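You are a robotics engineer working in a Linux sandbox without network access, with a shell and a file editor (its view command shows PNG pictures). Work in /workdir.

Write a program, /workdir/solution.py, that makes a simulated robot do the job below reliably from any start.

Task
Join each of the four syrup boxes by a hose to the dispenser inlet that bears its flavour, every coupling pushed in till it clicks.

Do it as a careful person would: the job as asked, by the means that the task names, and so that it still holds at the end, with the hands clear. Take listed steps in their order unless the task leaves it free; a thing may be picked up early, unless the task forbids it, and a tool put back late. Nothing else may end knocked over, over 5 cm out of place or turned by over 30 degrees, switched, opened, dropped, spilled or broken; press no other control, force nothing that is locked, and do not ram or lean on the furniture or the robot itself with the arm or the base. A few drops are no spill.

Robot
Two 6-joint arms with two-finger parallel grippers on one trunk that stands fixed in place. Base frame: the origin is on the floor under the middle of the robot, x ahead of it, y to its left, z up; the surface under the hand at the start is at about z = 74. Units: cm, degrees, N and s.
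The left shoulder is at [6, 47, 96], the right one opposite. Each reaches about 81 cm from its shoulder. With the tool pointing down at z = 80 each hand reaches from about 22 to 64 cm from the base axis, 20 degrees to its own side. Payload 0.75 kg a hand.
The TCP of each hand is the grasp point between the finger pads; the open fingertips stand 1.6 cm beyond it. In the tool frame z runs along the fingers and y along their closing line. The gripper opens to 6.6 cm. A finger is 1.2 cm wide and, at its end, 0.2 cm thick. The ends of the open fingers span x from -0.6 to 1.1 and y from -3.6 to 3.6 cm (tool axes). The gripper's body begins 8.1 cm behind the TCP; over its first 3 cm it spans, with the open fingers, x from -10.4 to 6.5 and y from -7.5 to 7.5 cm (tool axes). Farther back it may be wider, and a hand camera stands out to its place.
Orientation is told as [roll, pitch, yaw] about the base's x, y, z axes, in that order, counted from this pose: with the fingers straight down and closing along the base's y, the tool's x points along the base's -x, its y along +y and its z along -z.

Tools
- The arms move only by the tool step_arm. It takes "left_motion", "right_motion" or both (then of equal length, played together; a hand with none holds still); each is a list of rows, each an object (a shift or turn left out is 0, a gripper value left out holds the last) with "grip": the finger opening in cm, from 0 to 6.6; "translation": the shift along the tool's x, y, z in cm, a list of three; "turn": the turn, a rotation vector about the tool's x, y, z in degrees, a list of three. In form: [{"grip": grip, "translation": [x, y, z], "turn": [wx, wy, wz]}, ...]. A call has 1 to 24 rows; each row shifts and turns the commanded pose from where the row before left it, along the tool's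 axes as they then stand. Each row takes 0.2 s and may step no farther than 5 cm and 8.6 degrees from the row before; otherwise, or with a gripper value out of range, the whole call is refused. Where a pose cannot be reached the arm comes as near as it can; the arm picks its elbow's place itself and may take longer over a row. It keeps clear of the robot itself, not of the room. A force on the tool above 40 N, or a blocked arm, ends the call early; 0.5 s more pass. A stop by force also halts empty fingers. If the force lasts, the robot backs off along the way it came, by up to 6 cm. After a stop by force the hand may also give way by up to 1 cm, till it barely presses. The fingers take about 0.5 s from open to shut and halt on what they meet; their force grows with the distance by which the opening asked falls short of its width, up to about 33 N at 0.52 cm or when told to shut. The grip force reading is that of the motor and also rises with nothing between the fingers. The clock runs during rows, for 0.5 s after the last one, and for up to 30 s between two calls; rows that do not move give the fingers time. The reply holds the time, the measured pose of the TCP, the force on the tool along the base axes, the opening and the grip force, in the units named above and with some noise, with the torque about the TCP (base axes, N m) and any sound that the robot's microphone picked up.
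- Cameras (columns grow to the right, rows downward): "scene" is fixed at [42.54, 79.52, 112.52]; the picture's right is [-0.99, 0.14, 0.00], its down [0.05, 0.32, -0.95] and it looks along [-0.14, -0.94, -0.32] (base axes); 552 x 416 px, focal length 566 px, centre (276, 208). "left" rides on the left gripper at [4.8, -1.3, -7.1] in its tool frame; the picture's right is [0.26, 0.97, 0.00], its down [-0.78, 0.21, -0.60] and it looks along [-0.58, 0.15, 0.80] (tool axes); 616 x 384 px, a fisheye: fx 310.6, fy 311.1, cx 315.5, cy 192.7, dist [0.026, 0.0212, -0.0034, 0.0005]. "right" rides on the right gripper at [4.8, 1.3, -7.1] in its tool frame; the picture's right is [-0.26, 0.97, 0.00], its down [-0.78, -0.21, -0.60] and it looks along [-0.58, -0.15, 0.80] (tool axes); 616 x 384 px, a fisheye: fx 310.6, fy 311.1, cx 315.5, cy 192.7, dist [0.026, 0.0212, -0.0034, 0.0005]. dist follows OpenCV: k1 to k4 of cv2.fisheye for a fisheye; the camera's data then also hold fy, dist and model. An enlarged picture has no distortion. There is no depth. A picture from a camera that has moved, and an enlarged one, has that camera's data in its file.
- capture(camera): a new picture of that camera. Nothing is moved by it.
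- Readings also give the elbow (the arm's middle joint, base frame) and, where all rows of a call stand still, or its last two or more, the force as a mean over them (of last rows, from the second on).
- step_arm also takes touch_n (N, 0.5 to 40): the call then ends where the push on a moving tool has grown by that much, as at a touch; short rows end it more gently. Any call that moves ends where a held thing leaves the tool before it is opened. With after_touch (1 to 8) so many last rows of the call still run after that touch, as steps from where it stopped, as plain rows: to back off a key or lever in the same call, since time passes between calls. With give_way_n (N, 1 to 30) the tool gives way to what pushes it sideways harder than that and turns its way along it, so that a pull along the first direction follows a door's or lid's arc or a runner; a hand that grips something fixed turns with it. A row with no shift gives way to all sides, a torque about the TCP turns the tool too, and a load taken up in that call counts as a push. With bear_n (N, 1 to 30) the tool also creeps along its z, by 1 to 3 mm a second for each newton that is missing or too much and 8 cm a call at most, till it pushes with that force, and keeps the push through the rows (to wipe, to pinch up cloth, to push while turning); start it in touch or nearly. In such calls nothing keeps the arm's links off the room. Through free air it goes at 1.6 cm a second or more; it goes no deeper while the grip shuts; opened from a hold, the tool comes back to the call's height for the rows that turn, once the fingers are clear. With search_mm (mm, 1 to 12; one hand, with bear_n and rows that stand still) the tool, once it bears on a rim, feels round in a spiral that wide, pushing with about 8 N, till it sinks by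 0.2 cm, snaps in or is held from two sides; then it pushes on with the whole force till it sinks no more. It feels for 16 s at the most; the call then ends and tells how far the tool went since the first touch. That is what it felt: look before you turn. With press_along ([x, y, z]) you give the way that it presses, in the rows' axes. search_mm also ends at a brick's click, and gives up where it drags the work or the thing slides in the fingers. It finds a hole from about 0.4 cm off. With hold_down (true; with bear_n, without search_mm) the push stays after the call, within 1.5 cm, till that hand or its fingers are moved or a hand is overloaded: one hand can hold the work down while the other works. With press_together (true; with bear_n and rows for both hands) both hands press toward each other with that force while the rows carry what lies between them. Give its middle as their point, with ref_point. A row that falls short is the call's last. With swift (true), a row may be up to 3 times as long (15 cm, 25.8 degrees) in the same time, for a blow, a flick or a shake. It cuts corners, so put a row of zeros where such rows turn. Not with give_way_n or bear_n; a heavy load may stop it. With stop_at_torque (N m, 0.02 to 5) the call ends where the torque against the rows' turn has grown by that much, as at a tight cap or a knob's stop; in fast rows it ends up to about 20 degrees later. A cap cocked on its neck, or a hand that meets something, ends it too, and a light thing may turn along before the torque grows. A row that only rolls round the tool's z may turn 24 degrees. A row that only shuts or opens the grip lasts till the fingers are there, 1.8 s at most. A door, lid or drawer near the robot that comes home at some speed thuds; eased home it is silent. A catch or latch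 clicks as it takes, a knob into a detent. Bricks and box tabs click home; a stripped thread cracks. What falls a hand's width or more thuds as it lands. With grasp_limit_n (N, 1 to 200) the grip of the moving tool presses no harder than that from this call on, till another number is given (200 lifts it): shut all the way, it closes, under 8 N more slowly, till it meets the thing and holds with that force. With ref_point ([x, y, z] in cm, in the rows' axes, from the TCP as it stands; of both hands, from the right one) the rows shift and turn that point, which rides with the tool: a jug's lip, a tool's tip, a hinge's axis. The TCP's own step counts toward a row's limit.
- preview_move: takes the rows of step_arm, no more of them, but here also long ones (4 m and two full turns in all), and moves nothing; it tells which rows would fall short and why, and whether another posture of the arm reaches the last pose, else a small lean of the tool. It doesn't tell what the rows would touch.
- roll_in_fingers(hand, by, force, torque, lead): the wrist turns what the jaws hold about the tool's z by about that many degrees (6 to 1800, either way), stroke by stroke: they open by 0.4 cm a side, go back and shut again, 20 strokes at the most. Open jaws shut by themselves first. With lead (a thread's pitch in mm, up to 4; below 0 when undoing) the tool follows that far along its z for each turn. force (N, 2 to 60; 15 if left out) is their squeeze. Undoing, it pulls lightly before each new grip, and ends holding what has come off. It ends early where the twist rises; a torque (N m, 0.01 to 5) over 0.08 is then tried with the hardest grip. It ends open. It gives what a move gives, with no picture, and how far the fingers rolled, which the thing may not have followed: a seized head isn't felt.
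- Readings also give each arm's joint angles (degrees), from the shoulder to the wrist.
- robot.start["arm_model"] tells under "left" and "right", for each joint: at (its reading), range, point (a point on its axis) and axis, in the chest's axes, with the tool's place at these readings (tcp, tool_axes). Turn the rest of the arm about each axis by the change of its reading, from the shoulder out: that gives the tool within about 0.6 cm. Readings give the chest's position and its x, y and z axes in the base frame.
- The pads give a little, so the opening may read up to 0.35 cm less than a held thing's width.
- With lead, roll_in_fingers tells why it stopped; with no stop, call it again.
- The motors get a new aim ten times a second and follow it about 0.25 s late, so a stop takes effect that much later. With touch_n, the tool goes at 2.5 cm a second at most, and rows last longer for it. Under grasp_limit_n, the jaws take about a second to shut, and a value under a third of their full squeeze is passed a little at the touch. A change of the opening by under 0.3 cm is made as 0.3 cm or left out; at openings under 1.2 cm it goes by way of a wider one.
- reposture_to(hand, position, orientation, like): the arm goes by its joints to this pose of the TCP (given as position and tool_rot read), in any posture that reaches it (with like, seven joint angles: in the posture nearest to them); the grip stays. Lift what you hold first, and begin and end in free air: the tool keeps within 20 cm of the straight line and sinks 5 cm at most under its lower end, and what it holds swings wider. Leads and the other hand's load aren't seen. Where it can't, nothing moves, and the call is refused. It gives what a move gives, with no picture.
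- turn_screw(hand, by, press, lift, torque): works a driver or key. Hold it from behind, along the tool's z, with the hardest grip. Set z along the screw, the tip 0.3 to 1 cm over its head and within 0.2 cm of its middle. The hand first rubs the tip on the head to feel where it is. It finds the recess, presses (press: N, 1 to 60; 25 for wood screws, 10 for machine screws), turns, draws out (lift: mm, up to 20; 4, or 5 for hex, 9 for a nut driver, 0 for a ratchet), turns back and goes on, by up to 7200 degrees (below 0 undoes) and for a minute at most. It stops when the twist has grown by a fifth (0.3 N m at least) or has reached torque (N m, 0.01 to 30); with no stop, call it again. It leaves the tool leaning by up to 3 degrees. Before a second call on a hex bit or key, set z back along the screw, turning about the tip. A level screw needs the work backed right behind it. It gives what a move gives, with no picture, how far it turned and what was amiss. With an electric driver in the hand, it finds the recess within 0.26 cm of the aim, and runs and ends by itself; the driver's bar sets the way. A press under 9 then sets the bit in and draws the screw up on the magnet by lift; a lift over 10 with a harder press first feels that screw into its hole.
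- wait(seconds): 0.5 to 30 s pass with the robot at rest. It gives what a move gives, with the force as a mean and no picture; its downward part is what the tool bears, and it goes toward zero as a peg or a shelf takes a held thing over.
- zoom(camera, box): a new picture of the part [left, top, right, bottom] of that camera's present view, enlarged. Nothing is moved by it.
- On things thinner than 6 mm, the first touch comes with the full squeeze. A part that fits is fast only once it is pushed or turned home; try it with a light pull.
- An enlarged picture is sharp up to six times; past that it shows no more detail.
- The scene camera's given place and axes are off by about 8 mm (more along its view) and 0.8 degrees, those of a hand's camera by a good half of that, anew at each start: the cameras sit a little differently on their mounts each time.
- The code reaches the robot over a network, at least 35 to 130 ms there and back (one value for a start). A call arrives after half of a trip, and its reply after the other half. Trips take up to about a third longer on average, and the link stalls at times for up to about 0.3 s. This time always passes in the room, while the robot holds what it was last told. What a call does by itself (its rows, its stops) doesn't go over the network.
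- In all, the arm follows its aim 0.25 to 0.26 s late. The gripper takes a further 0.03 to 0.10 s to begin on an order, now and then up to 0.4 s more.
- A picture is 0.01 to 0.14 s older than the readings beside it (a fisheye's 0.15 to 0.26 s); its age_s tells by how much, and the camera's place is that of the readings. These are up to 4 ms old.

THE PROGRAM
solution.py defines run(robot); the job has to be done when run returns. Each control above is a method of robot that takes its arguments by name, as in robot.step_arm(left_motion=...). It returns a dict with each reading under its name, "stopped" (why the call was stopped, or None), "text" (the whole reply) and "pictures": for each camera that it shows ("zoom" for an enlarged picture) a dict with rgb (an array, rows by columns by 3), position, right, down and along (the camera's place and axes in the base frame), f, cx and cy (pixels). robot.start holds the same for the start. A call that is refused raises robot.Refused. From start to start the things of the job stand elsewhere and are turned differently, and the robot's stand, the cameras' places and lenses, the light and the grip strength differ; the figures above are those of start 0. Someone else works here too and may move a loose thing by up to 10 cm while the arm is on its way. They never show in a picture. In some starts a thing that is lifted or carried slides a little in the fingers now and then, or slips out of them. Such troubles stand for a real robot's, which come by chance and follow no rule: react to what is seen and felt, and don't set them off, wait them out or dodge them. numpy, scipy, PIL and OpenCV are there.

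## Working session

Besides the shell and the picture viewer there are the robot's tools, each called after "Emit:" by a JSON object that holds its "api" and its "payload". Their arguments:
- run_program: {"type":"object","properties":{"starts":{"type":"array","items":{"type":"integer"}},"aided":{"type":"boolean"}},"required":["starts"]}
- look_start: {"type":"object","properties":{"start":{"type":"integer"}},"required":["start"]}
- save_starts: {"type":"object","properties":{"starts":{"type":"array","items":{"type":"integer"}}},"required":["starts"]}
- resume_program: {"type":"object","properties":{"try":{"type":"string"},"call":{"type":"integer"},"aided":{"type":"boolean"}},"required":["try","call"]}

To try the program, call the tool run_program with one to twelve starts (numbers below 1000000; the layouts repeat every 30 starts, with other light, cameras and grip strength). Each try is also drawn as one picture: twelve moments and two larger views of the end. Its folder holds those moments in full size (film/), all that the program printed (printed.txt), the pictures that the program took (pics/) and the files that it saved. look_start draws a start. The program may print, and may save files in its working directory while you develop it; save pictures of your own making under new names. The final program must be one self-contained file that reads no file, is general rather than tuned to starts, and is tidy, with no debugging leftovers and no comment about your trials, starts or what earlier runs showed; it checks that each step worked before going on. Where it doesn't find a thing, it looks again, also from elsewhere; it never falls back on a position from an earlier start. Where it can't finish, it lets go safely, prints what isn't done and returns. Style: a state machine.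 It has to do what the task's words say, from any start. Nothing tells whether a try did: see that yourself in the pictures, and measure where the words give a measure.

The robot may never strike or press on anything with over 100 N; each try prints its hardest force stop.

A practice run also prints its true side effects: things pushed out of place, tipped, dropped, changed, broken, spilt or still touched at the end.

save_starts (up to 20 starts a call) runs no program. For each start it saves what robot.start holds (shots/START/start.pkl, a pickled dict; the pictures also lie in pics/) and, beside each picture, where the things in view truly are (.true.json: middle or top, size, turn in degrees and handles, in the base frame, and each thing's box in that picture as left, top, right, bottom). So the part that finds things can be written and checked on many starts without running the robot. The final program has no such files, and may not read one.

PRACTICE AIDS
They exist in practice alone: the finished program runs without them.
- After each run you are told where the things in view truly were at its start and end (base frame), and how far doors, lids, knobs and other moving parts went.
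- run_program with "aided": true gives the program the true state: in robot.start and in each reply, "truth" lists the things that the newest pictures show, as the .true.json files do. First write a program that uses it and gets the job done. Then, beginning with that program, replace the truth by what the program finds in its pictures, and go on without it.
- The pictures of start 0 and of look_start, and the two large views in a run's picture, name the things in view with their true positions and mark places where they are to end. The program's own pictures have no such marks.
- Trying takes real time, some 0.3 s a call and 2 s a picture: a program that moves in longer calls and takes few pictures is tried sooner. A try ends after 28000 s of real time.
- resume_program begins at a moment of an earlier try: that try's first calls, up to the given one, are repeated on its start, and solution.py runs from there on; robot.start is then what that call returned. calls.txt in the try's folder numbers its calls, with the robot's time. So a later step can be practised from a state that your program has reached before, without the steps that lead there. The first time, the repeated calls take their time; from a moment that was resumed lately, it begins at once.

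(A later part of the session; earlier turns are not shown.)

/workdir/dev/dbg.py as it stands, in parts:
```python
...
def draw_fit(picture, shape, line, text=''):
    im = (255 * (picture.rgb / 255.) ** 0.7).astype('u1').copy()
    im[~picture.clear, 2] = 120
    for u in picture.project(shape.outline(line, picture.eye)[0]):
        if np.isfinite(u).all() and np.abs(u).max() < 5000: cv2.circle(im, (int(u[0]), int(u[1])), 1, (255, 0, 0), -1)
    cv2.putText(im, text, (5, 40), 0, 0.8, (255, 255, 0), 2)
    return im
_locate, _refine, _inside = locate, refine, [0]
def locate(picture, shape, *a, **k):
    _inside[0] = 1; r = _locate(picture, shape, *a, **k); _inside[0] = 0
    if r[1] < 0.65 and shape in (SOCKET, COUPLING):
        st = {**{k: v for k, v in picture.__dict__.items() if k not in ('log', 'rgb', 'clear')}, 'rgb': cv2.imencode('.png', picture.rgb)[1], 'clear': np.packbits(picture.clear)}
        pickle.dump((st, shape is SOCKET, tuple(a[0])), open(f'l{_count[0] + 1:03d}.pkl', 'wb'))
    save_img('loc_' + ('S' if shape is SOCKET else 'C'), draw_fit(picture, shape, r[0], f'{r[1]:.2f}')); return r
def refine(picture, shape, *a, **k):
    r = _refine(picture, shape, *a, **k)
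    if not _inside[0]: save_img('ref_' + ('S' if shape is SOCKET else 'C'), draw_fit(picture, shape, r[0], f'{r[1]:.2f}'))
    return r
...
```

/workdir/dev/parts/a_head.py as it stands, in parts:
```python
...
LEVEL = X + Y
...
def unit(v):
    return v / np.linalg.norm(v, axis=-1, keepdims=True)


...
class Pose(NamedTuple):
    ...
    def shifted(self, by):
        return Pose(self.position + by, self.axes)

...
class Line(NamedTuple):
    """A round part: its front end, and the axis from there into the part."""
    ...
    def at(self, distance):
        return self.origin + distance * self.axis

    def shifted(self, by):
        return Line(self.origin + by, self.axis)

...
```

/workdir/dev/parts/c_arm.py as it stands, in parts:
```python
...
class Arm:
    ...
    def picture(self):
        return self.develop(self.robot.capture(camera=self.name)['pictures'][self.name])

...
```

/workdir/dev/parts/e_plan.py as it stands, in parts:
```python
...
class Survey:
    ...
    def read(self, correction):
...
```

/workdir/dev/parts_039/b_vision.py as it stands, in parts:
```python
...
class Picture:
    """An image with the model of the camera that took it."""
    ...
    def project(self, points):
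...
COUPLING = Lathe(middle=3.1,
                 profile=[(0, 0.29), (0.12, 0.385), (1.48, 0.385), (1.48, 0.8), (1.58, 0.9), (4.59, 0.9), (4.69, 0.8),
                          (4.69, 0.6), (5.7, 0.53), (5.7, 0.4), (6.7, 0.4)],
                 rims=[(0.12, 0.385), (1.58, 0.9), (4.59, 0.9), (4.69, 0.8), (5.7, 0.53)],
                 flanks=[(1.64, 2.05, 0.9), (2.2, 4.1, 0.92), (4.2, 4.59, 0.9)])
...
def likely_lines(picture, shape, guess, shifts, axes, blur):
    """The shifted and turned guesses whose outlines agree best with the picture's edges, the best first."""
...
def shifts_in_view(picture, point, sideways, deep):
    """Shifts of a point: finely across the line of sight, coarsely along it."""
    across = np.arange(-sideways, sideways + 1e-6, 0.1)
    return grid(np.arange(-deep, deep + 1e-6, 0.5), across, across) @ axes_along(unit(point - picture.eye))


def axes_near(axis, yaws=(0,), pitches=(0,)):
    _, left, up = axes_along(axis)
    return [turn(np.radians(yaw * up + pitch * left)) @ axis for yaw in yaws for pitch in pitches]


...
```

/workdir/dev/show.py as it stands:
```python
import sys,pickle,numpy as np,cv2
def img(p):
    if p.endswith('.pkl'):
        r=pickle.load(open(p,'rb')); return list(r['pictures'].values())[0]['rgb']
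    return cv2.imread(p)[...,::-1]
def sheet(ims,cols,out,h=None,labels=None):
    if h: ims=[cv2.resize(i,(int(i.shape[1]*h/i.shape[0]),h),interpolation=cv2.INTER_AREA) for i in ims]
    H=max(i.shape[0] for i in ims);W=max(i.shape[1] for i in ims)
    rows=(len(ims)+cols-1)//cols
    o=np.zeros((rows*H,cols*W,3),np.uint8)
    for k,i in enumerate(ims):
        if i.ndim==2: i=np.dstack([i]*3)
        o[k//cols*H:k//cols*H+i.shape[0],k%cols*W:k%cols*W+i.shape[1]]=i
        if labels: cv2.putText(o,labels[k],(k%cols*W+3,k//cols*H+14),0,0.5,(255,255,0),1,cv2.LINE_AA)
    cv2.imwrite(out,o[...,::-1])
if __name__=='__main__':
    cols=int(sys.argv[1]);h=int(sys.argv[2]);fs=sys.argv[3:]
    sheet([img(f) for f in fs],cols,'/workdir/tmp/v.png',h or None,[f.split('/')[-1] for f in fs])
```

View /workdir/tmp/v.png

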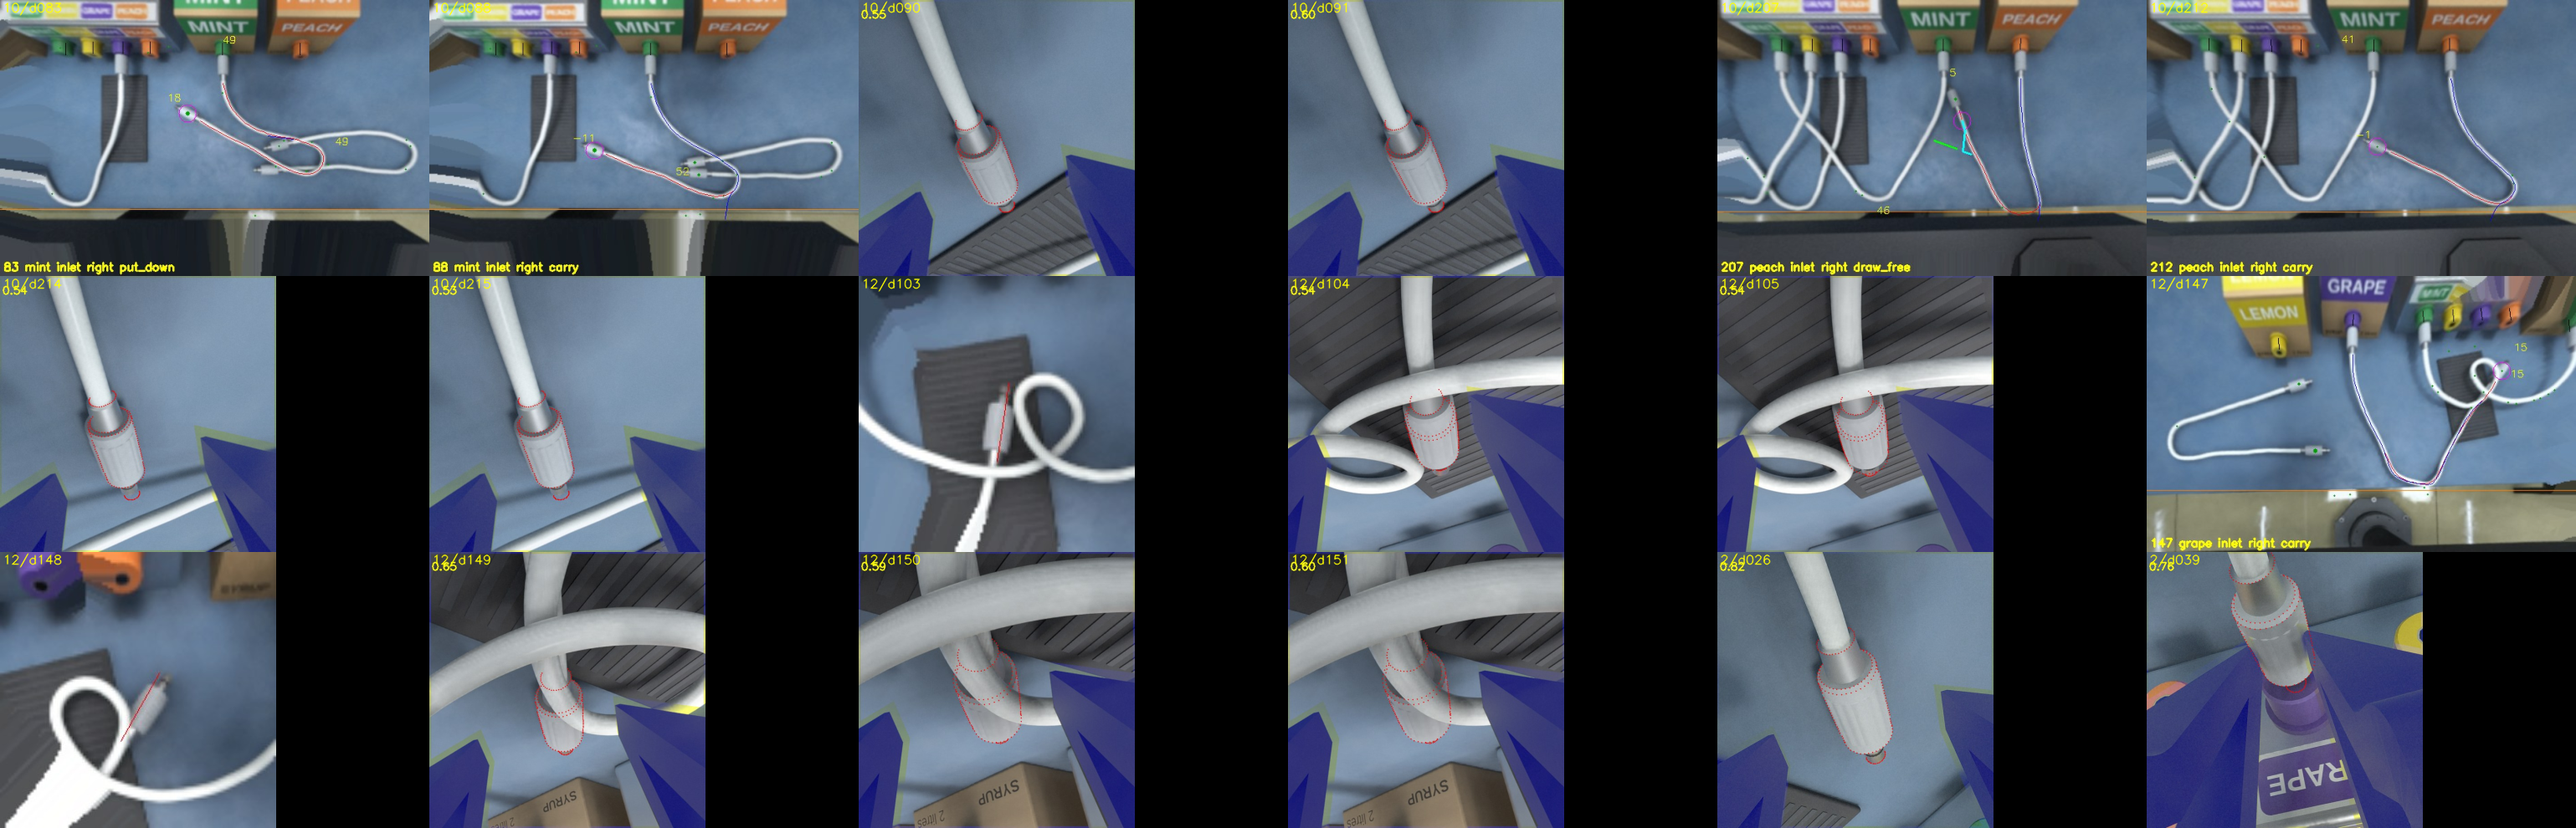

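```bash
cd /workdir; cat dev/parts/b_vision.py; ls runs/04[34]_*/l*.pkl | wc -l; cat dev/ev.py | head -30; ls tmp/*.py
```

```text
# ------------------------------------------------------------------ pictures and outline fitting

class Picture:
    """An image with the model of the camera that took it."""

    def __init__(self, data):
        self.rgb = data['rgb']
        self.size = np.array(self.rgb.shape[1::-1])
        self.eye = np.array(data['position'], float)
        self.axes = np.array([data['right'], data['down'], data['along']], float)
        self.focal = np.array([data['f'], data.get('fy', data['f'])])
        self.centre = np.array([data['cx'], data['cy']])
        self.fisheye = data['dist'] if data.get('model') == 'fisheye' else None
        self.log = np.log(cv2.GaussianBlur(self.rgb.astype('f4'), (0, 0), 0.8) + 15)
        self.clear = np.pad(np.ones(self.size[::-1] - 8, bool), 4)

    def project(self, points):
        local = (points - self.eye) @ self.axes.T
        sideways, ahead = local[..., :2], local[..., 2:]
        if self.fisheye is None:
            return self.centre + self.focal * sideways / np.maximum(ahead, 1e-3)
        radius = np.linalg.norm(sideways, axis=-1, keepdims=True) + 1e-9
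        angle = np.arctan2(radius, ahead)
        bent = angle * np.polyval([*self.fisheye[::-1], 1], angle ** 2)
        return self.centre + self.focal * sideways * bent / radius

    def ray(self, pixels):
        sideways = (np.asarray(pixels) - self.centre) / self.focal
        bent = np.linalg.norm(sideways, axis=-1, keepdims=True) + 1e-9
        angle = np.arctan(bent)
        for _ in range(0 if self.fisheye is None else 6):
            angle = bent / np.polyval([*self.fisheye[::-1], 1], angle ** 2)
        return np.concatenate([sideways / bent * np.sin(angle), np.cos(angle)], -1) @ self.axes

    def point(self, pixels, height):
        """Where the rays of these pixels come down to a height."""
        rays = self.ray(pixels)
        return self.eye + rays * (self.eye[2] - height) / np.maximum(-rays[..., 2:], 0.05)

    def shows(self, pixels):
        column, row = np.moveaxis(np.clip(pixels, 0, self.size - 1).astype(int), -1, 0)
        return self.clear[row, column]

    def leave_out(self, fingers, pose):
        """Marks the pixels that show the fingers."""
        pixels = np.indices(self.size).T + 0.5
        self.clear &= ~fingers.hide(pose.to_tool(self.eye), self.ray(pixels) @ pose.axes)

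    def pixels_per_cm(self, point):
        return np.linalg.norm(self.project(point + 0.1 * self.axes[0]) - self.project(point)) * 10


def sample(image, pixels):
    """Values of an image at a two-dimensional array of places."""
    return cv2.remap(image, (pixels - 0.5).astype('f4'), None, cv2.INTER_LINEAR, borderMode=cv2.BORDER_REPLICATE)


@dataclass
class Lathe:
    """A turned shape, given by pairs (distance from its front end, radius)."""
    middle: float
    profile: list
    rims: list
    flanks: list

    def hides(self, line, eye, points):
        """Which of the points lie behind this shape as seen from the eye."""
        steps = np.r_[0.03, np.arange(0.06, 7, 0.07)][:, None]
        local = (points[:, None] + steps * unit(eye - points)[:, None] - line.origin) @ axes_along(line.axis).T
        lengths, radii = np.array(self.profile).T
        radius = np.interp(local[..., 0], lengths + 1e-6 * np.arange(len(lengths)), radii, left=0, right=0)
        return (np.hypot(local[..., 1], local[..., 2]) < radius - 0.004).any(1)

    def outline(self, line, eye):
        """Points of the visible edges, and the edges' directions there."""
        frame = axes_along(line.axis)
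        seen_from = frame @ (eye - line.origin)
        facing = np.arctan2(seen_from[2], seen_from[1])
        rows = []
        around = facing + (np.arange(40) + 0.5) * np.pi / 20
        for length, radius in self.rims:
            rows += [(length, radius * np.cos(a), radius * np.sin(a), 0, -np.sin(a), np.cos(a)) for a in around]
        for first, last, radius in self.flanks:
            half = np.arccos(min(1, radius / np.hypot(*seen_from[1:])))
            for a, length in itertools.product((facing - half, facing + half), np.arange(first, last, 0.12)):
                rows.append((length, radius * np.cos(a), radius * np.sin(a), 1, 0, 0))
        rows = np.array(rows)
        points, tangents = line.origin + rows[:, :3] @ frame, rows[:, 3:] @ frame
        visible = ~self.hides(line, eye, points)
        return points[visible], tangents[visible]


SOCKET = Lathe(middle=1.1,
               profile=[(0, 1.15), (0.1, 1.25), (1.8, 1.25), (1.8, 1.49), (2.2, 1.49)],
               rims=[(0, 0.52), (0, 1.15), (0.1, 1.25), (1.8, 1.25), (1.8, 1.49), (2.2, 1.49)],
               flanks=[(0.2, 1.8, 1.25)])
COUPLING = Lathe(middle=3.1,
                 profile=[(0, 0.29), (0.12, 0.385), (1.48, 0.385), (1.48, 0.8), (1.58, 0.9), (4.59, 0.9), (4.69, 0.8),
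                          (4.69, 0.6), (5.7, 0.53), (5.7, 0.4), (6.7, 0.4)],
                 rims=[(0.12, 0.385), (1.58, 0.9), (4.59, 0.9), (4.69, 0.8), (5.7, 0.53)],
                 flanks=[(1.64, 2.05, 0.9), (2.2, 4.1, 0.92), (4.2, 4.59, 0.9)])
SOCKET_LENGTH = 2.2
STEM_LENGTH = 1.48
COUPLING_LENGTH = 5.7


class Fingers:
    """The two fingers as the hand's camera sees them, in the tool's axes."""
    # One finger, shut: its knuckle, down its rear edge, across its tip and up its front edge.
    CORNERS = np.array([(1.8, 6, -2.7), (1.8, 2.05, -2.7), (1.45, 1.53, -1.47), (0.8, 0.18, 1.66),
                        (0.63, 0.02, 1.67), (-0.19, 0.02, 1.67), (-1.25, 0.31, -1.44)])
    middle = 0.0

    def __init__(self, opening):
        self.corners = {side: (self.CORNERS + opening / 2 * Y) * [1, side, 1] for side in (1, -1)}

    def outline(self, line, eye):
        edges = [(corners[i], corners[i + 1]) for corners in self.corners.values() for i in (2, 4, 5)]
        rows = [(a + along * unit(b - a), unit(b - a)) for a, b in edges
                for along in np.arange(0.1, np.linalg.norm(b - a) - 0.05, 0.12)]
        return line.origin + np.array(rows)[:, 0], np.array(rows)[:, 1]

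    def hide(self, eye, rays):
        hidden = False
        for side, corners in self.corners.items():
            normals = -side * unit(np.cross(corners[:-1] - eye, corners[1:] - eye))
            knuckle, _, rear, _, tip, front = np.moveaxis(rays @ normals.T > -0.012, -1, 0)
            hidden = hidden | (knuckle | rear) & tip & front
        return hidden


# The share of an outline that has to meet edges for a fit to count.
LEAST_SHARE = 0.5


def edge_normals(picture, points, tangents):
    pixels = picture.project(points)
    along = unit(picture.project(points + 0.01 * tangents) - pixels)
    return pixels, np.c_[-along[:, 1], along[:, 0]]


def likely_lines(picture, shape, guess, shifts, axes, blur):
    """The shifted and turned guesses whose outlines agree best with the picture's edges, the best first."""
    middle = guess.at(shape.middle)
    sigma = blur * picture.pixels_per_cm(middle)
    smooth = cv2.GaussianBlur(picture.log, (0, 0), max(0.5, sigma / 3))
    dx, dy = (cv2.Sobel(smooth, -1, *order, scale=sigma / 8) for order in ((1, 0), (0, 1)))
    tensor = np.dstack([(dx * dx - dy * dy).sum(2), 2 * (dx * dy).sum(2), (dx * dx + dy * dy).sum(2)])
    tensor = cv2.GaussianBlur(tensor[..., :2] / (tensor[..., 2:] + 0.015) * picture.clear[..., None], (0, 0), sigma)
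    tensor -= cv2.GaussianBlur(tensor, (0, 0), 3 * sigma)
    found = []
    for axis in axes:
        line = Line(middle - shape.middle * axis, axis)
        points, tangents = (part[::2] for part in shape.outline(line, picture.eye))
        nx, ny = edge_normals(picture, points, tangents)[1].T
        pixels = picture.project(points + shifts[:, None])
        scores = sample(tensor, pixels).reshape(len(shifts), -1) @ np.c_[nx * nx - ny * ny, 2 * nx * ny].ravel() / len(points)
        best = []
        for i in np.argsort(-scores)[:100]:
            if len(best) < 3 and all(np.linalg.norm(shifts[i] - shifts[j]) > 8 * blur for j in best):
                best.append(i)
        found += [(scores[i], line.shifted(shifts[i])) for i in best]
    return [line for _, line in sorted(found, key=lambda item: -item[0])]


def nearest_edges(picture, pixels, normals, reach):
    """For each pixel the offset of the clearest edge nearby along its normal, and whether there is one."""
    offsets = np.arange(-reach - 2, reach + 2.1, 0.5)
    across = pixels[:, None] + normals[:, None] * offsets[:, None]
    along = normals[:, None, ::-1] * [2, -2]
    values = sum(sample(picture.log, across + side * along) for side in (-1, 0, 1)) / 3
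    slope, offsets = np.linalg.norm(values[:, 4:] - values[:, :-4], axis=2), offsets[3:-3]
    before, here, after = slope[:, :-2], slope[:, 1:-1], slope[:, 2:]
    merit = ((here > before) & (here >= after)) * np.minimum(here, 0.3) * np.exp(-(offsets / reach) ** 2)
    best = np.arange(len(pixels)), merit.argmax(1)
    fraction = 0.25 * (after - before)[best] / np.maximum((2 * here - before - after)[best], 1e-6)
    return offsets[best[1]] + fraction, (merit[best] > 0) & (here[best] > 0.05)


def refine(picture, shape, line, fixed_axis=False, covered=None):
    """Fits the shape's outline to the edges; returns its line and the share of the outline that met one."""
    scale = picture.pixels_per_cm(line.at(1))
    damping = np.diag([2, 2, 2] + [1e9 if fixed_axis else 50] * 2)
    share = 0.0
    for reach in np.maximum(np.array([0.14, 0.1, 0.07, 0.05, 0.035, 0.025, 0.025]) * scale, 2):
        points, tangents = shape.outline(line, picture.eye)
        usable = picture.shows(picture.project(points))
        if covered is not None:
            usable &= ~covered(points)
        if usable.sum() < 0.35 * len(points):
            return line, 0.0
        points = points[usable]
        pixels, normals = edge_normals(picture, points, tangents[usable])
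        offsets, present = nearest_edges(picture, pixels, normals, reach)
        pivots = axes_along(line.axis)[1:]
        moves = [*np.eye(3), *(np.cross(pivot, points - line.origin) for pivot in pivots)]
        slopes = np.array([((picture.project(points + 1e-3 * move) - pixels) * normals).sum(1) for move in moves]) * 1e3
        change = np.zeros(5)
        for _ in range(6):
            misses = offsets - change @ slopes
            weighted = slopes * present / (1 + (misses / max(reach / 4, 0.6)) ** 2)
            change = np.linalg.solve(weighted @ slopes.T + damping, weighted @ offsets)
        line = Line(line.origin + change[:3], turn(change[3:] @ pivots) @ line.axis)
        share = np.mean(present & (np.abs(misses) < 1))
    return line, share


def locate(picture, shape, guess, shifts, axes, blur=0.07, **options):
    """The best fit of the shape among the shifts and axes around the guess, and its share of met edges."""
    best = guess, 0.0
    for count, start in enumerate(likely_lines(picture, shape, guess, shifts, axes, blur)[:12]):
        best = max(best, refine(picture, shape, start, **options), key=lambda fit: fit[1])
        if count >= 2 and best[1] > 0.75:
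            break
    # A fit that is only half good has often taken one rim for the next.
    for nudge in (0.15, -0.15, 0.3, -0.3, 0.6, -0.6, 0.15, -0.15):
        if 0.35 < best[1] < 0.75:
            best = max(best, refine(picture, shape, best[0].shifted(nudge * best[0].axis), **options), key=lambda fit: fit[1])
    return best


def shifts_in_view(picture, point, sideways, deep):
    """Shifts of a point: finely across the line of sight, coarsely along it."""
    across = np.arange(-sideways, sideways + 1e-6, 0.1)
    return grid(np.arange(-deep, deep + 1e-6, 0.5), across, across) @ axes_along(unit(point - picture.eye))


def axes_near(axis, yaws=(0,), pitches=(0,)):
    _, left, up = axes_along(axis)
    return [turn(np.radians(yaw * up + pitch * left)) @ axis for yaw in yaws for pitch in pitches]


# ------------------------------------------------------------------ sockets

# Colours as log(red / green), log(blue / green).
FLAVOURS = {'lemon': (0.17, -1.5), 'grape': (0.3, 0.85), 'mint': (-0.9, -0.4), 'peach': (0.65, -0.8)}


def colour_likeness(picture, flavour):
    colour = np.array(FLAVOURS[flavour], 'f4')
    chroma = (picture.log[..., ::2] - picture.log[..., 1:2]) / (colour @ colour)
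    return np.clip(chroma @ colour - 1.5 * np.abs(chroma @ (colour[::-1] * [1, -1])), 0, 1).astype('f4') * picture.clear


def colour_spots(picture, flavour, pixels_per_cm, least):
    """The pixels of the socket-sized spots of a flavour's colour, the clearest first."""
    likeness = colour_likeness(picture, flavour)
    inner, outer = (cv2.GaussianBlur(likeness, (0, 0), width * pixels_per_cm) for width in (0.8, 1.6))
    contrast = inner - outer
    peaks = np.argwhere((contrast > least) & (contrast == ndimage.maximum_filter(contrast, int(3 * pixels_per_cm))))
    return [peak[::-1] + 0.5 for peak in sorted(peaks, key=lambda peak: -contrast[tuple(peak)])]


def fit_socket(picture, flavour, middle, axis, yaws, deep):
    """The socket of this flavour whose middle lies near the given one, or None."""
    level = unit(axis * LEVEL)
    line, share = locate(picture, SOCKET, Line(middle - SOCKET.middle * level, level),
                         shifts_in_view(picture, middle, 1.5, deep), axes_near(level, yaws, (-4, 4)))
    note('  fit', line, share)
    face = line.origin + 0.85 * np.array([heading(a) for a in np.arange(0, 6.2, 0.3)])[:, [2, 0, 1]] @ axes_along(line.axis)
    coloured = np.median(sample(colour_likeness(picture, flavour), picture.project(face[None]))) > 0.2
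    return line if coloured and share > LEAST_SHARE else None

137
"""Plays strategies on my hose model."""
exec(open('/workdir/dev/hs.py').read())
from multiprocessing import Pool
from collections import Counter
note = lambda *a: None
LAY = {}
CROSS = {(1,-1),(3,1),(3,-1),(4,1),(6,-1),(9,-1),(10,-1),(12,-1),(13,-1),(14,1),(14,-1),(16,1),(16,-1),(19,1),(20,1),(21,-1),(22,-1),(23,-1),(27,1)}

def dense(P, k=4): return np.array([np.interp(np.arange(0, len(P) - .99, 1 / k), np.arange(len(P)), c) for c in P.T]).T

class TrueMap(HoseMap):
    def __init__(self, w):
        self.low, self.height = np.array([w.xf - 42, w.yd - 62]), 74.7; im = np.zeros((620, 270), 'u1')
        px = lambda p: np.round((np.asarray(p)[..., :2] - self.low) / self.CELL * 8 - 4).astype('i4')
        for i in range(w.count):
            cv2.polylines(im, [px(w.nodes(i))], False, 255, 4, 8, 3)
            for e in (0, 1):
                c = w.coupling(i, e); cv2.line(im, px(c.at(0.3)), px(c.at(5.7)), 255, 4, 8, 3)
                l = axes_along(unit(c.axis * LEVEL + 1e-6))[1] * 0.8
                cv2.fillConvexPoly(im, px(np.array([c.at(1.5) + l, c.at(4.7) + l, c.at(4.7) - l, c.at(1.5) - l])), 255, 8, 3)
        self.white = cv2.GaussianBlur(im.astype('f4') / 255, (0, 0), 0.7)
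        self.room = self.CELL * ndimage.distance_transform_edt(self.white < 0.6).astype('f4')

def true_survey(w, side):
    s = Survey.__new__(Survey); s.__dict__.update(fake_survey(w).__dict__); s.side = side; s.map = TrueMap(w); return s

def state(w, i, e):
    c = w.coupling(i, e); m = c.at(3.1)
    if m[2] < 73.5 or m[0] < w.edge: return 'fell'
    if m[2] > 77.2 or abs(c.axis[2]) > 0.33: return 'tilted'
tmp/blk.py
tmp/db.py
tmp/e1.py
tmp/e2.py
tmp/e3.py
tmp/e4.py
tmp/e5.py
tmp/e6.py
tmp/e7.py
tmp/grip.py
tmp/lay.py
tmp/mont.py
tmp/mont2.py
tmp/probe.py
tmp/s1.py
tmp/s10.py
tmp/s11.py
tmp/s12.py
tmp/s13.py
tmp/s14.py
tmp/s2.py
tmp/s3.py
tmp/s4.py
tmp/s5.py
tmp/s6.py
tmp/s7.py
tmp/s8.py
tmp/s9.py
tmp/sol_039.py
tmp/t1.py
tmp/t10.py
tmp/t11.py
tmp/t12.py
tmp/t13.py
tmp/t14.py
tmp/t15.py
tmp/t16.py
tmp/t2.py
tmp/t20.py
tmp/t21.py
tmp/t22.py
tmp/t23.py
tmp/t3.py
tmp/t30.py
tmp/t31.py
tmp/t32.py
tmp/t33.py
tmp/t34.py
tmp/t35.py
tmp/t36.py
tmp/t4.py
tmp/t40.py
tmp/t41.py
tmp/t42.py
tmp/t43.py
tmp/t44.py
tmp/t45.py
tmp/t5.py
tmp/t50.py
tmp/t51.py
tmp/t52.py
tmp/t53.py
tmp/t6.py
tmp/t60.py
tmp/t61.py
tmp/t62.py
tmp/t7.py
tmp/t70.py
tmp/t71.py
tmp/t72.py
tmp/t73.py
tmp/t74.py
tmp/t75.py
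tmp/t8.py
tmp/t9.py
tmp/t_ik.py
tmp/vw.py
tmp/x1.py
tmp/xr.py
```

```bash
cd /workdir; cat dev/off.py | head -40; cat > tmp/u1.py <<'E'
exec(open('/workdir/dev/off.py').read())
import sys,glob
def load(f):
    st,issock,g=pickle.load(open(f,'rb')); p=Picture.__new__(Picture); p.__dict__.update(st); p.rgb=cv2.imdecode(st['rgb'],1)
    p.clear=np.unpackbits(st['clear'])[:p.rgb.shape[0]*p.rgb.shape[1]].reshape(p.rgb.shape[:2]).astype(bool); p.log=np.log(cv2.GaussianBlur(p.rgb.astype('f4'),(0,0),0.8)+15)
    return p,issock,Line(*g)
if __name__=='__main__':
  ims=[]
  for f in ['runs/044_start10/l090.pkl','runs/044_start10/l214.pkl']:
    p,_,g=load(f); m=g.at(3.1); lv=unit(g.axis*LEVEL)
    l,s=_locate(p,COUPLING,g,shifts_in_view(p,m,1.8,1.5),axes_near(lv,(-12,-6,0,6,12),(-12,-6,0,5,10,15)))
    c=p.project(l.at(3.1)).astype(int); print(p.rgb.shape,s,l)
    for im in (p.rgb.copy(),draw_fit(p,COUPLING,l)):
        ims.append(cv2.resize(im[max(0,c[1]-130):,max(0,c[0]-90):][:260,:180],None,fx=3,fy=3,interpolation=cv2.INTER_CUBIC))
  cv2.imwrite('tmp/v.png',np.hstack(ims)[...,::-1])
E
cd /workdir; python3 tmp/u1.py
```

```text
import glob,json,os,sys,pickle,types,time
exec(''.join(open(f).read() for f in sorted(glob.glob('/workdir/dev/parts/*.py'))))
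_d=open('/workdir/dev/dbg.py').read()
exec(_d.split('_locate, _refine')[0]); exec('def truth_marks'+_d.split('def truth_marks')[1].split('_truths = []')[0])
note=lambda *a: print(*[fmt(x) for x in a])
def keep(what,*a):
    if what=='ends': _kept['ends']=a[1]
sys.path.insert(0,'/workdir/dev')
from show import sheet
def load(f):
    d=json.load(open(f.replace('.png','.json'))); d['rgb']=cv2.imread(f)[...,::-1].copy(); return Picture(d)
def views_of(f, h):
    out=[]
    for v in pickle.load(open(f,'rb'))[h]:
        p=Picture(v['data']); pose=Pose(*v['pose']); p.eye-=pose.axes@v['error']; p.leave_out(Fingers(v['opening']),pose); out.append(p)
    return out
def survey_of(f):
    d=pickle.load(open(f,'rb')); P=[]
    for st in d['pictures']:
        p=Picture.__new__(Picture); p.__dict__.update(st); p.rgb=cv2.imdecode(st['rgb'],1); p.clear=np.unpackbits(st['clear'])[:p.rgb[...,0].size].reshape(p.rgb.shape[:2]).astype(bool)
        p.log=np.log(cv2.GaussianBlur(p.rgb.astype('f4'), (0, 0), 0.8) + 15); P.append(p)
    known={k:Line(*v) for k,v in d['known'].items()} or find_sockets(socket_map(P))
    s=Survey(d['side'],P,d.get('correction',np.eye(3)),known,[k for k in d['plugged'] if k in known]); s.d=d; return s
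def arms_of(start):
    r=types.SimpleNamespace(start=pickle.load(open(f'/workdir/shots/{start%30}/start.pkl','rb')))
    return {1:Arm(r,'left'),-1:Arm(r,'right')}
def picture_of(st):
    p=Picture.__new__(Picture); p.__dict__.update(st); p.rgb=cv2.imdecode(st['rgb'],1); p.clear=np.unpackbits(st['clear'])[:p.rgb[...,0].size].reshape(p.rgb.shape[:2]).astype(bool)
    p.log=np.log(cv2.GaussianBlur(p.rgb.astype('f4'), (0, 0), 0.8) + 15); return pTraceback (most recent call last):
  File "/workdir/tmp/u1.py", line 11, in <module>
    l,s=_locate(p,COUPLING,g,shifts_in_view(p,m,1.8,1.5),axes_near(lv,(-12,-6,0,6,12),(-12,-6,0,5,10,15)))
        ^^^^^^^
NameError: name '_locate' is not defined. Did you mean: 'locate'?
```

View /workdir/tmp/v.png

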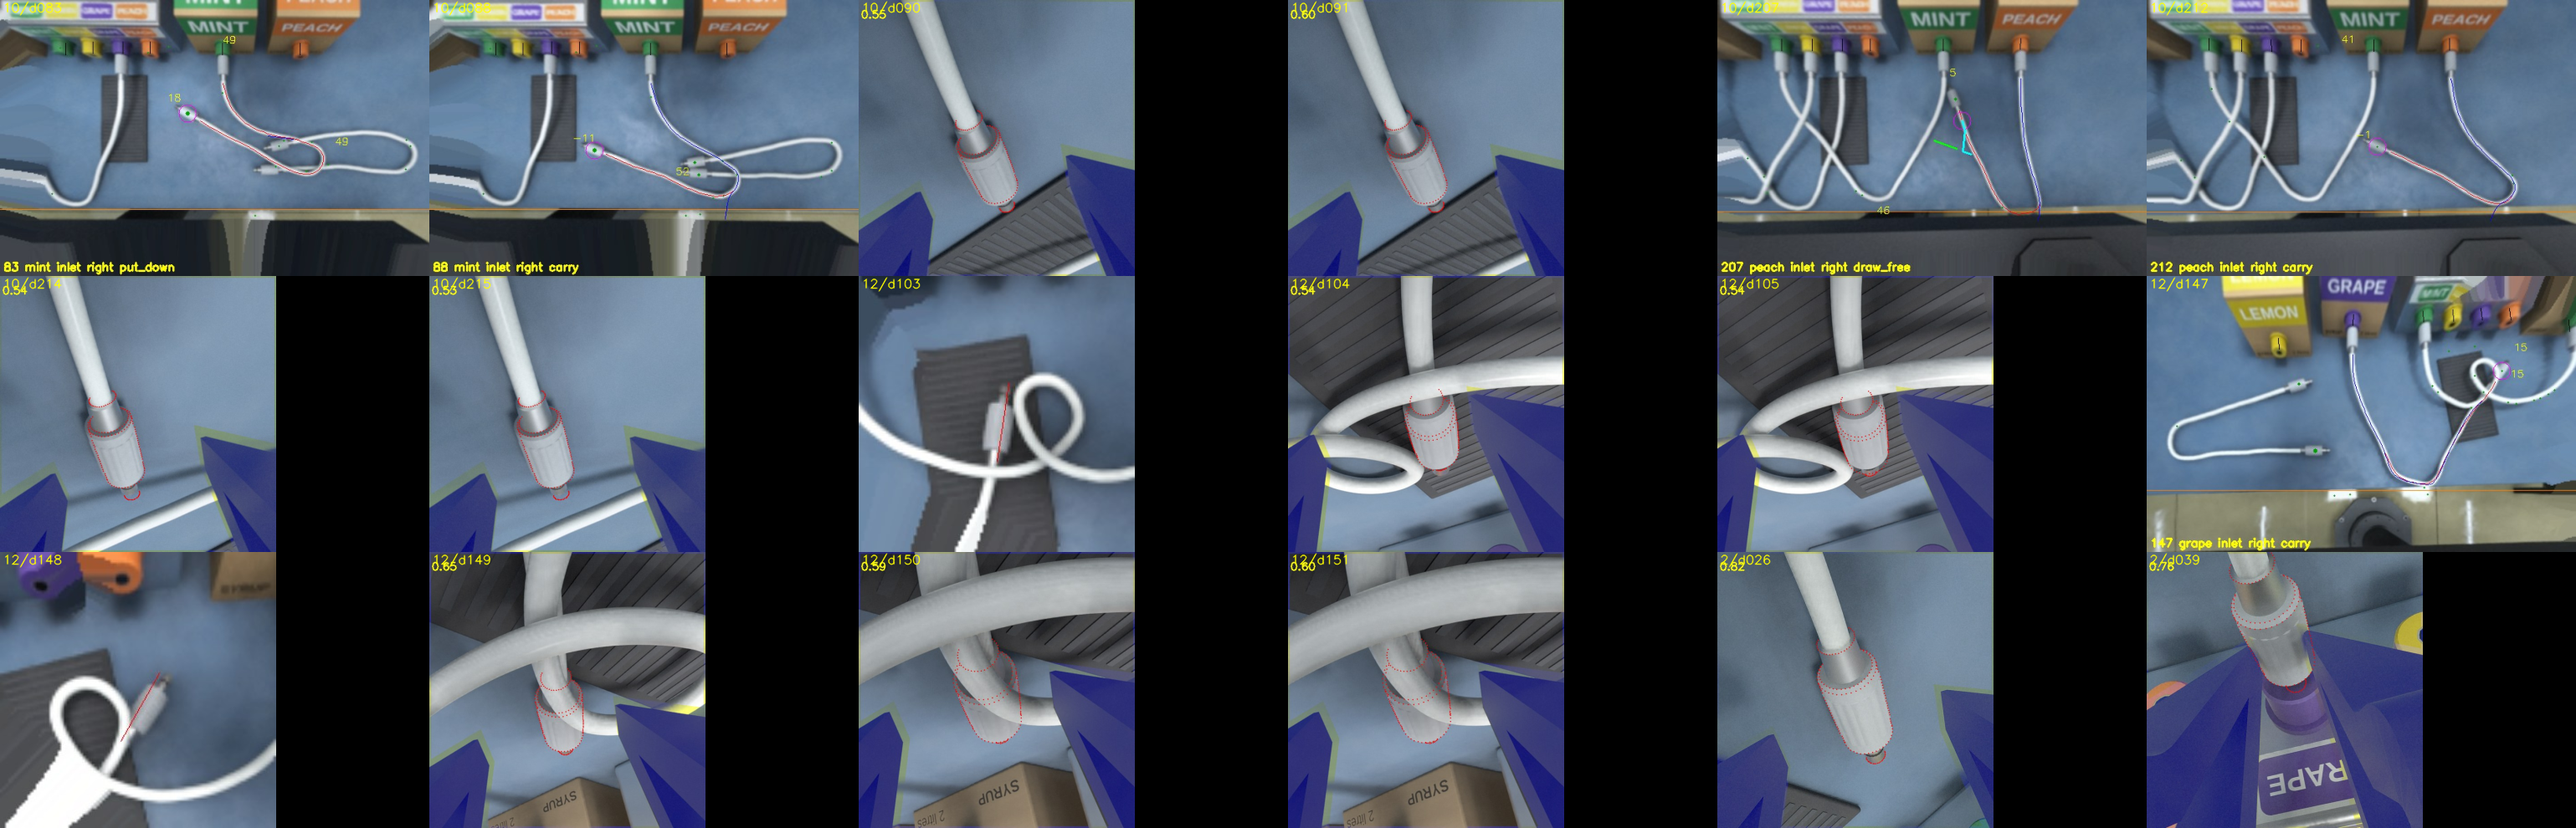

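```bash
cd /workdir; rm tmp/v.png; sed -i 's/_locate/locate/; s/fx=3,fy=3/fx=2,fy=2/' tmp/u1.py; python3 tmp/u1.py
```

```text
(616, 616, 3) 0.550561797752809 Line(origin=array([ 31.15, -15.23,  74.96]), axis=array([-0.35, -0.93, -0.1 ]))
(616, 616, 3) 0.5449438202247191 Line(origin=array([ 32.69, -26.25,  75.32]), axis=array([-0.44, -0.88, -0.17]))
```

View /workdir/tmp/v.png

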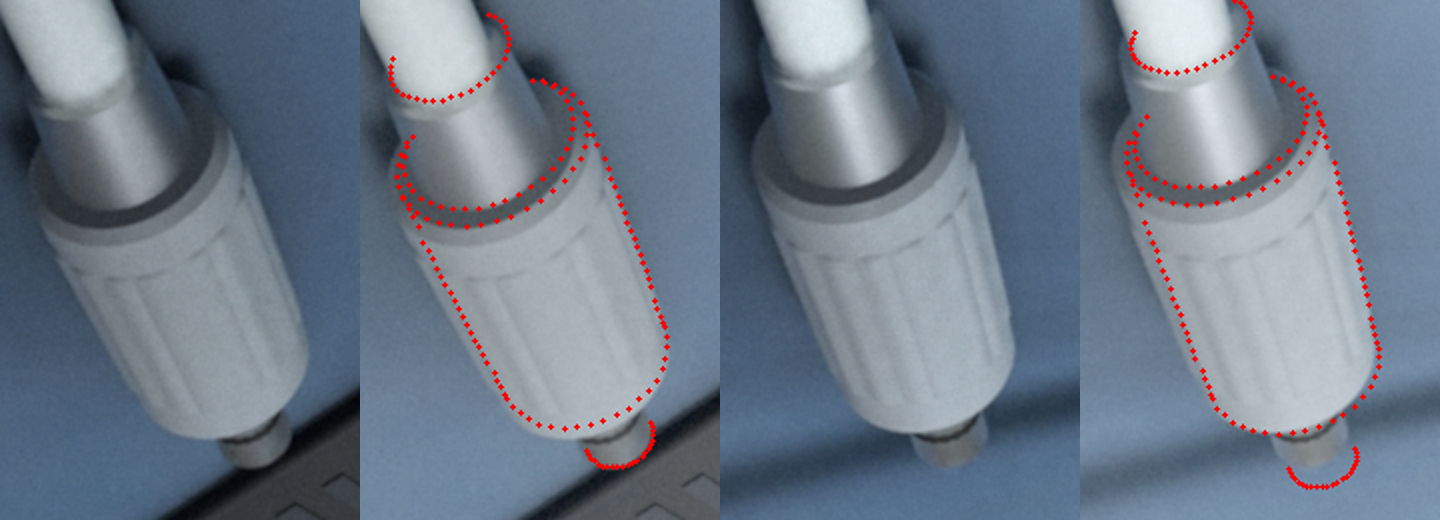

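```bash
cd /workdir; export OMP_NUM_THREADS=1 OPENBLAS_NUM_THREADS=1; cat > tmp/u2.py <<'E'
exec(open('/workdir/tmp/u1.py').read().split("if __name__")[0])
from multiprocessing import Pool
def locate2(picture, shape, guess, shifts, axes, blur=0.07, **options):
    best = guess, 0.0
    for count, start in enumerate(likely_lines(picture, shape, guess, shifts, axes, blur)[:12]):
        best = max(best, refine(picture, shape, start, **options), key=lambda fit: fit[1])
        if count >= 2 and best[1] > 0.75:
            break
    sight = unit(best[0].at(shape.middle) - picture.eye)
    for along, deep in [(0.15, 0), (-0.15, 0), (0, -0.7), (0, 0.7), (0.3, 0), (-0.3, 0), (0, -1.4), (0, 1.4), (0.6, 0), (-0.6, 0), (0.15, -0.7), (-0.15, -0.7), (0.15, 0), (-0.15, 0)]:
        if 0.35 < best[1] < 0.75:
            l=best[0]
            if deep: l=Line(l.at(shape.middle)-shape.middle*guess.axis,guess.axis)
            best = max(best, refine(picture, shape, l.shifted(along * best[0].axis+deep*sight), **options), key=lambda fit: fit[1])
    return best
def job(f):
    p,sock,g=load(f); m=g.at(3.1)
    if sock or m[2]>77.5: return None
    lv=unit(g.axis*LEVEL); a=(COUPLING,g,shifts_in_view(p,m,1.8,1.5),axes_near(lv,(-12,-6,0,6,12),(-12,-6,0,5,10,15)))
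    r=[locate(p,*a),locate2(p,*a)]
    L=p.log; p.log=(L+1.5*(L-L.mean(2,keepdims=True))).astype('f4'); r+=[locate(p,*a),locate2(p,*a)]
    c=np.clip(p.project(r[3][0].at(3.1)).astype(int),200,416)
    return f,[x[1] for x in r],cv2.resize(draw_fit(p,COUPLING,r[3][0])[c[1]-200:c[1]+200,c[0]-150:c[0]+150],(150,200),interpolation=cv2.INTER_AREA)
fs=sorted(glob.glob('runs/0[34]*/l*.pkl')); fs=[f for f in fs if not os.path.exists(f[:-7]+'%03d.pkl'%(int(f[-7:-4])-1))]
R=[r for r in Pool(2).map(job,fs) if r]; ims=[]
for f,s,im in R:
    for k,t in enumerate([f[5:].replace('_start','s').replace('.pkl',''),' '.join('%.0f'%(100*x) for x in s)]): cv2.putText(im,t,(2,12+180*k),0,.45,(255,255,0),1)
    ims.append(im)
ims+=[ims[0]*0]*(-len(ims)%12)
cv2.imwrite('tmp/v.png',np.vstack([np.hstack(ims[i:i+12]) for i in range(0,len(ims),12)])[...,::-1]); print(len(R))
E
rm -f tmp/v.png; time python3 tmp/u2.py
```

```text
56
real	4m9.625s
user	6m37.176s
sys	0m29.120s
```

View /workdir/tmp/v.png

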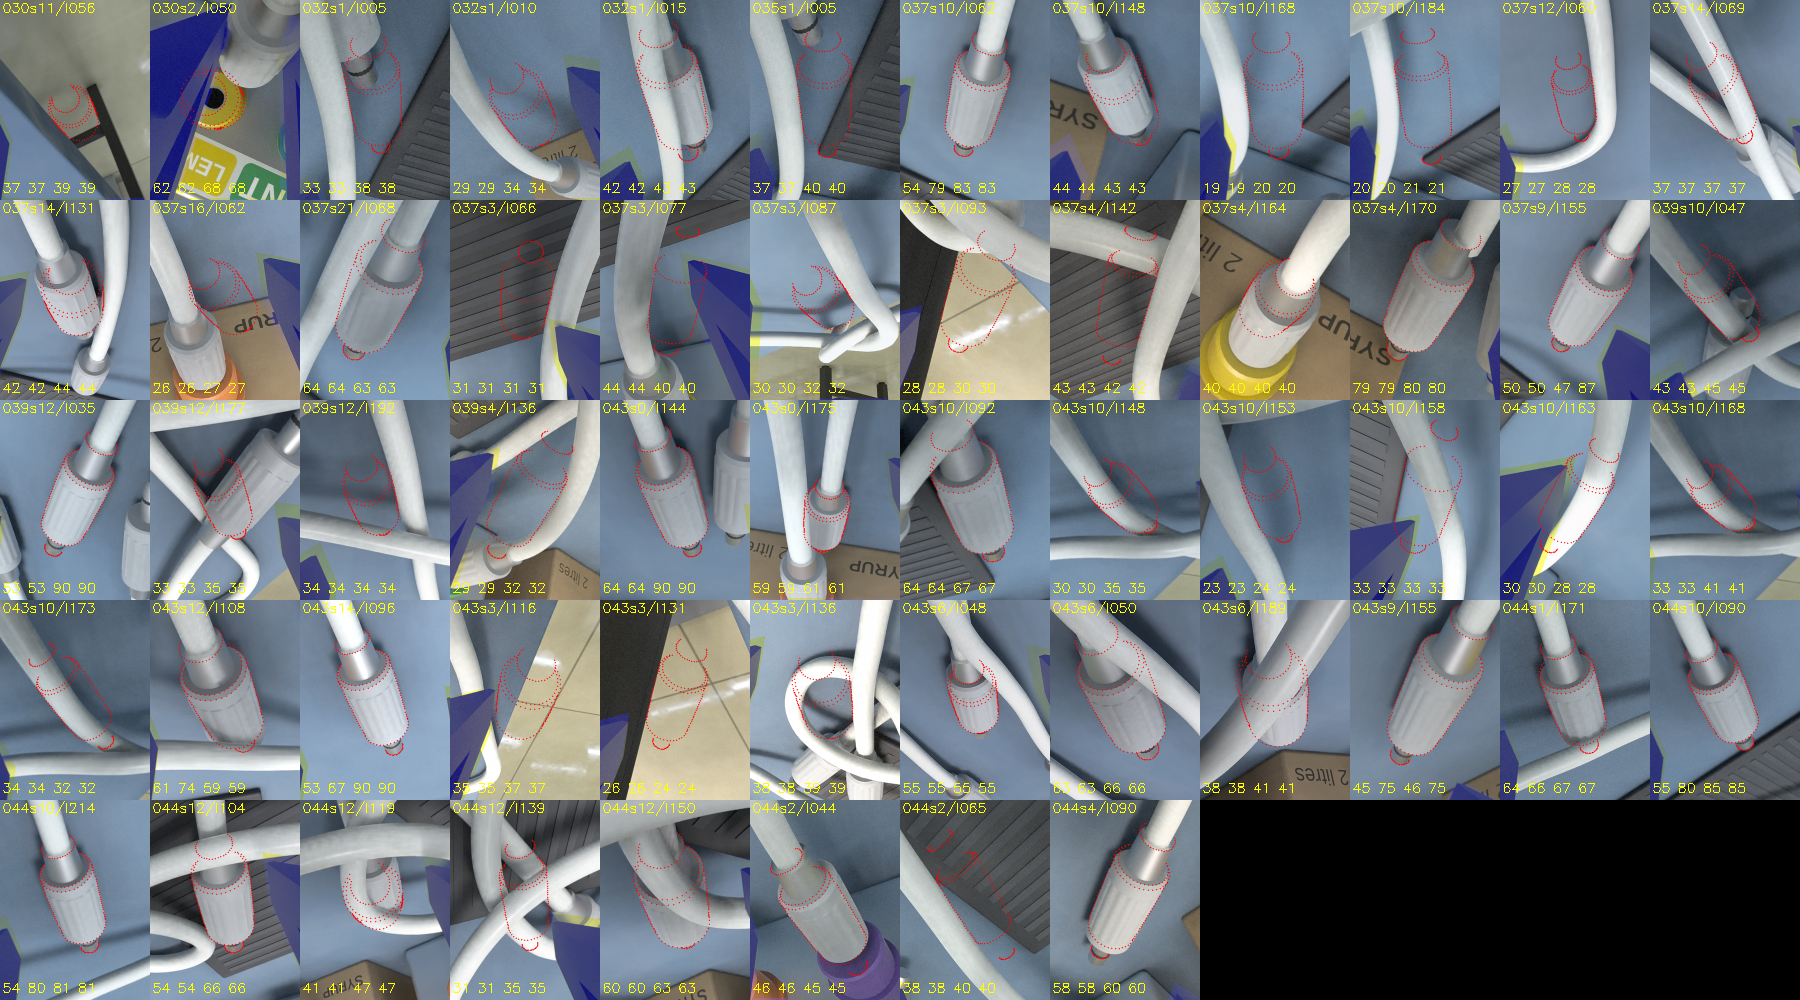

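```bash
cd /workdir; cat > tmp/u3.py <<'E'
import glob,re,numpy as np
from collections import defaultdict
R=[]
for f in sorted(glob.glob('runs/04[34]*/log.txt')):
    cur=None
    for l in open(f):
        if l.startswith('  plan'):
            g=re.search(r'place=([\d.]+), tilt=(\d+), roll=(-?\d+), opening=([\d.]+)',l).groups(); cur=dict(f=f[5:-8],n=l.split('#')[-1].strip(),tilt=int(g[1]),roll=int(g[2]),op=float(g[3]),hose='on_hose=True' in l,out='')
            if not cur['hose']: R.append(cur)
        if cur is None: continue
        if l.startswith('   down') and 'o' not in cur: cur['down']=l.split('down')[1].split('#')[0]
        if l.startswith('  opening'): cur['o']=float(l.split()[1])
        if l.startswith('  held') and float(l.split()[-2])>.6 and 'z' not in cur:
            v=[float(x) for x in re.findall(r'-?\d+\.\d*',l)[:6]]; t=(0.3-v[0])/v[3]; cur['z']=v[2]+t*v[5]
        if l.startswith('SETB'): cur['out']=l[8:60]
D=defaultdict(list)
for r in R:
    if 'z' in r: D[r['tilt'],abs(r['roll']),r['op']].append((r['z'],r['o']))
for k in sorted(D): a=np.array(D[k]); print(k,len(a),a[:,0].mean().round(2),a[:,0].max().round(2),a[:,1].mean().round(2),a[:,1].min())
for r in R:
    if 'o' in r and (r['o']<1.62 or r.get('z',0)>1.75 or 'held' in r['out'] or 'cannot' in r['out']): print(r['f'],r['n'],r['tilt'],r['roll'],r['op'],r['o'],round(r.get('z',0),2),r['down'],r['out'][:50])
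E
python3 tmp/u3.py
```

```text
(25, 0, 2.2) 3 1.26 1.55 1.65 1.65
(25, 0, 2.7) 2 1.05 1.1 1.67 1.67
(25, 0, 3.4) 36 1.01 1.31 1.66 1.65
(25, 10, 2.2) 1 1.45 1.45 1.63 1.63
(25, 10, 3.4) 27 1.37 1.55 1.65 1.63
(25, 18, 2.2) 1 1.41 1.41 1.63 1.63
(25, 18, 2.7) 1 1.61 1.61 1.65 1.65
(25, 18, 3.4) 8 1.75 2.05 1.63 1.54
(35, 0, 3.4) 7 1.24 1.61 1.66 1.65
(35, 10, 2.2) 1 1.69 1.69 1.65 1.65
(35, 10, 3.4) 13 1.5 1.87 1.65 1.63
(35, 18, 2.7) 1 1.81 1.81 1.67 1.67
(35, 18, 3.4) 2 1.61 1.82 1.66 1.65
043_start12 129 35 0 3.4 1.65 1.55  [ 0.19 -0.13  0.61] [-1.8 -4.5 11. ]  carry the coupling cannot be plugged in as it lies
043_start14 68 35 -18 3.4 1.65 1.82  [0.1  0.05 0.11] [0.2 1.3 3.1]  
043_start16 3 25 -18 3.4 1.62 1.92  [ 0.12 -0.05  0.22] [-6.1 -4.7  2.8]  choose it is not clear which coupling ends the hos
043_start16 49 35 10 3.4 1.65 1.87  [-0.01 -0.09  0.44] [-6.9  5.5  9.7]  choose it is not clear which coupling ends the hos
043_start3 84 35 18 3.4 1.67 1.41  [0.16 0.14 0.23] [4.1 2.  9.3]  carry the coupling cannot be plugged in as it lies
044_start10 3 25 10 3.4 1.67 0  [-0.04 -0.09  0.19] [-1.7  0.6  2.5]  pick stopped in row 6 (left hand): the held thing 
044_start10 97 25 18 3.4 1.67 0  [ 0.08 -0.    0.13] [2.6 0.1 2.3]  pick stopped in row 5 (right hand): the held thing
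044_start10 102 35 -18 2.7 1.67 1.81  [-0.05 -0.01  0.18] [-2.9 -2.4  4.8]  
044_start2 22 25 18 3.4 1.54 2.05  [-0.05 -0.27  0.5 ] [ -5.6 -10.2   3.6]  insert stopped in row 6 (right hand): the held thi
```

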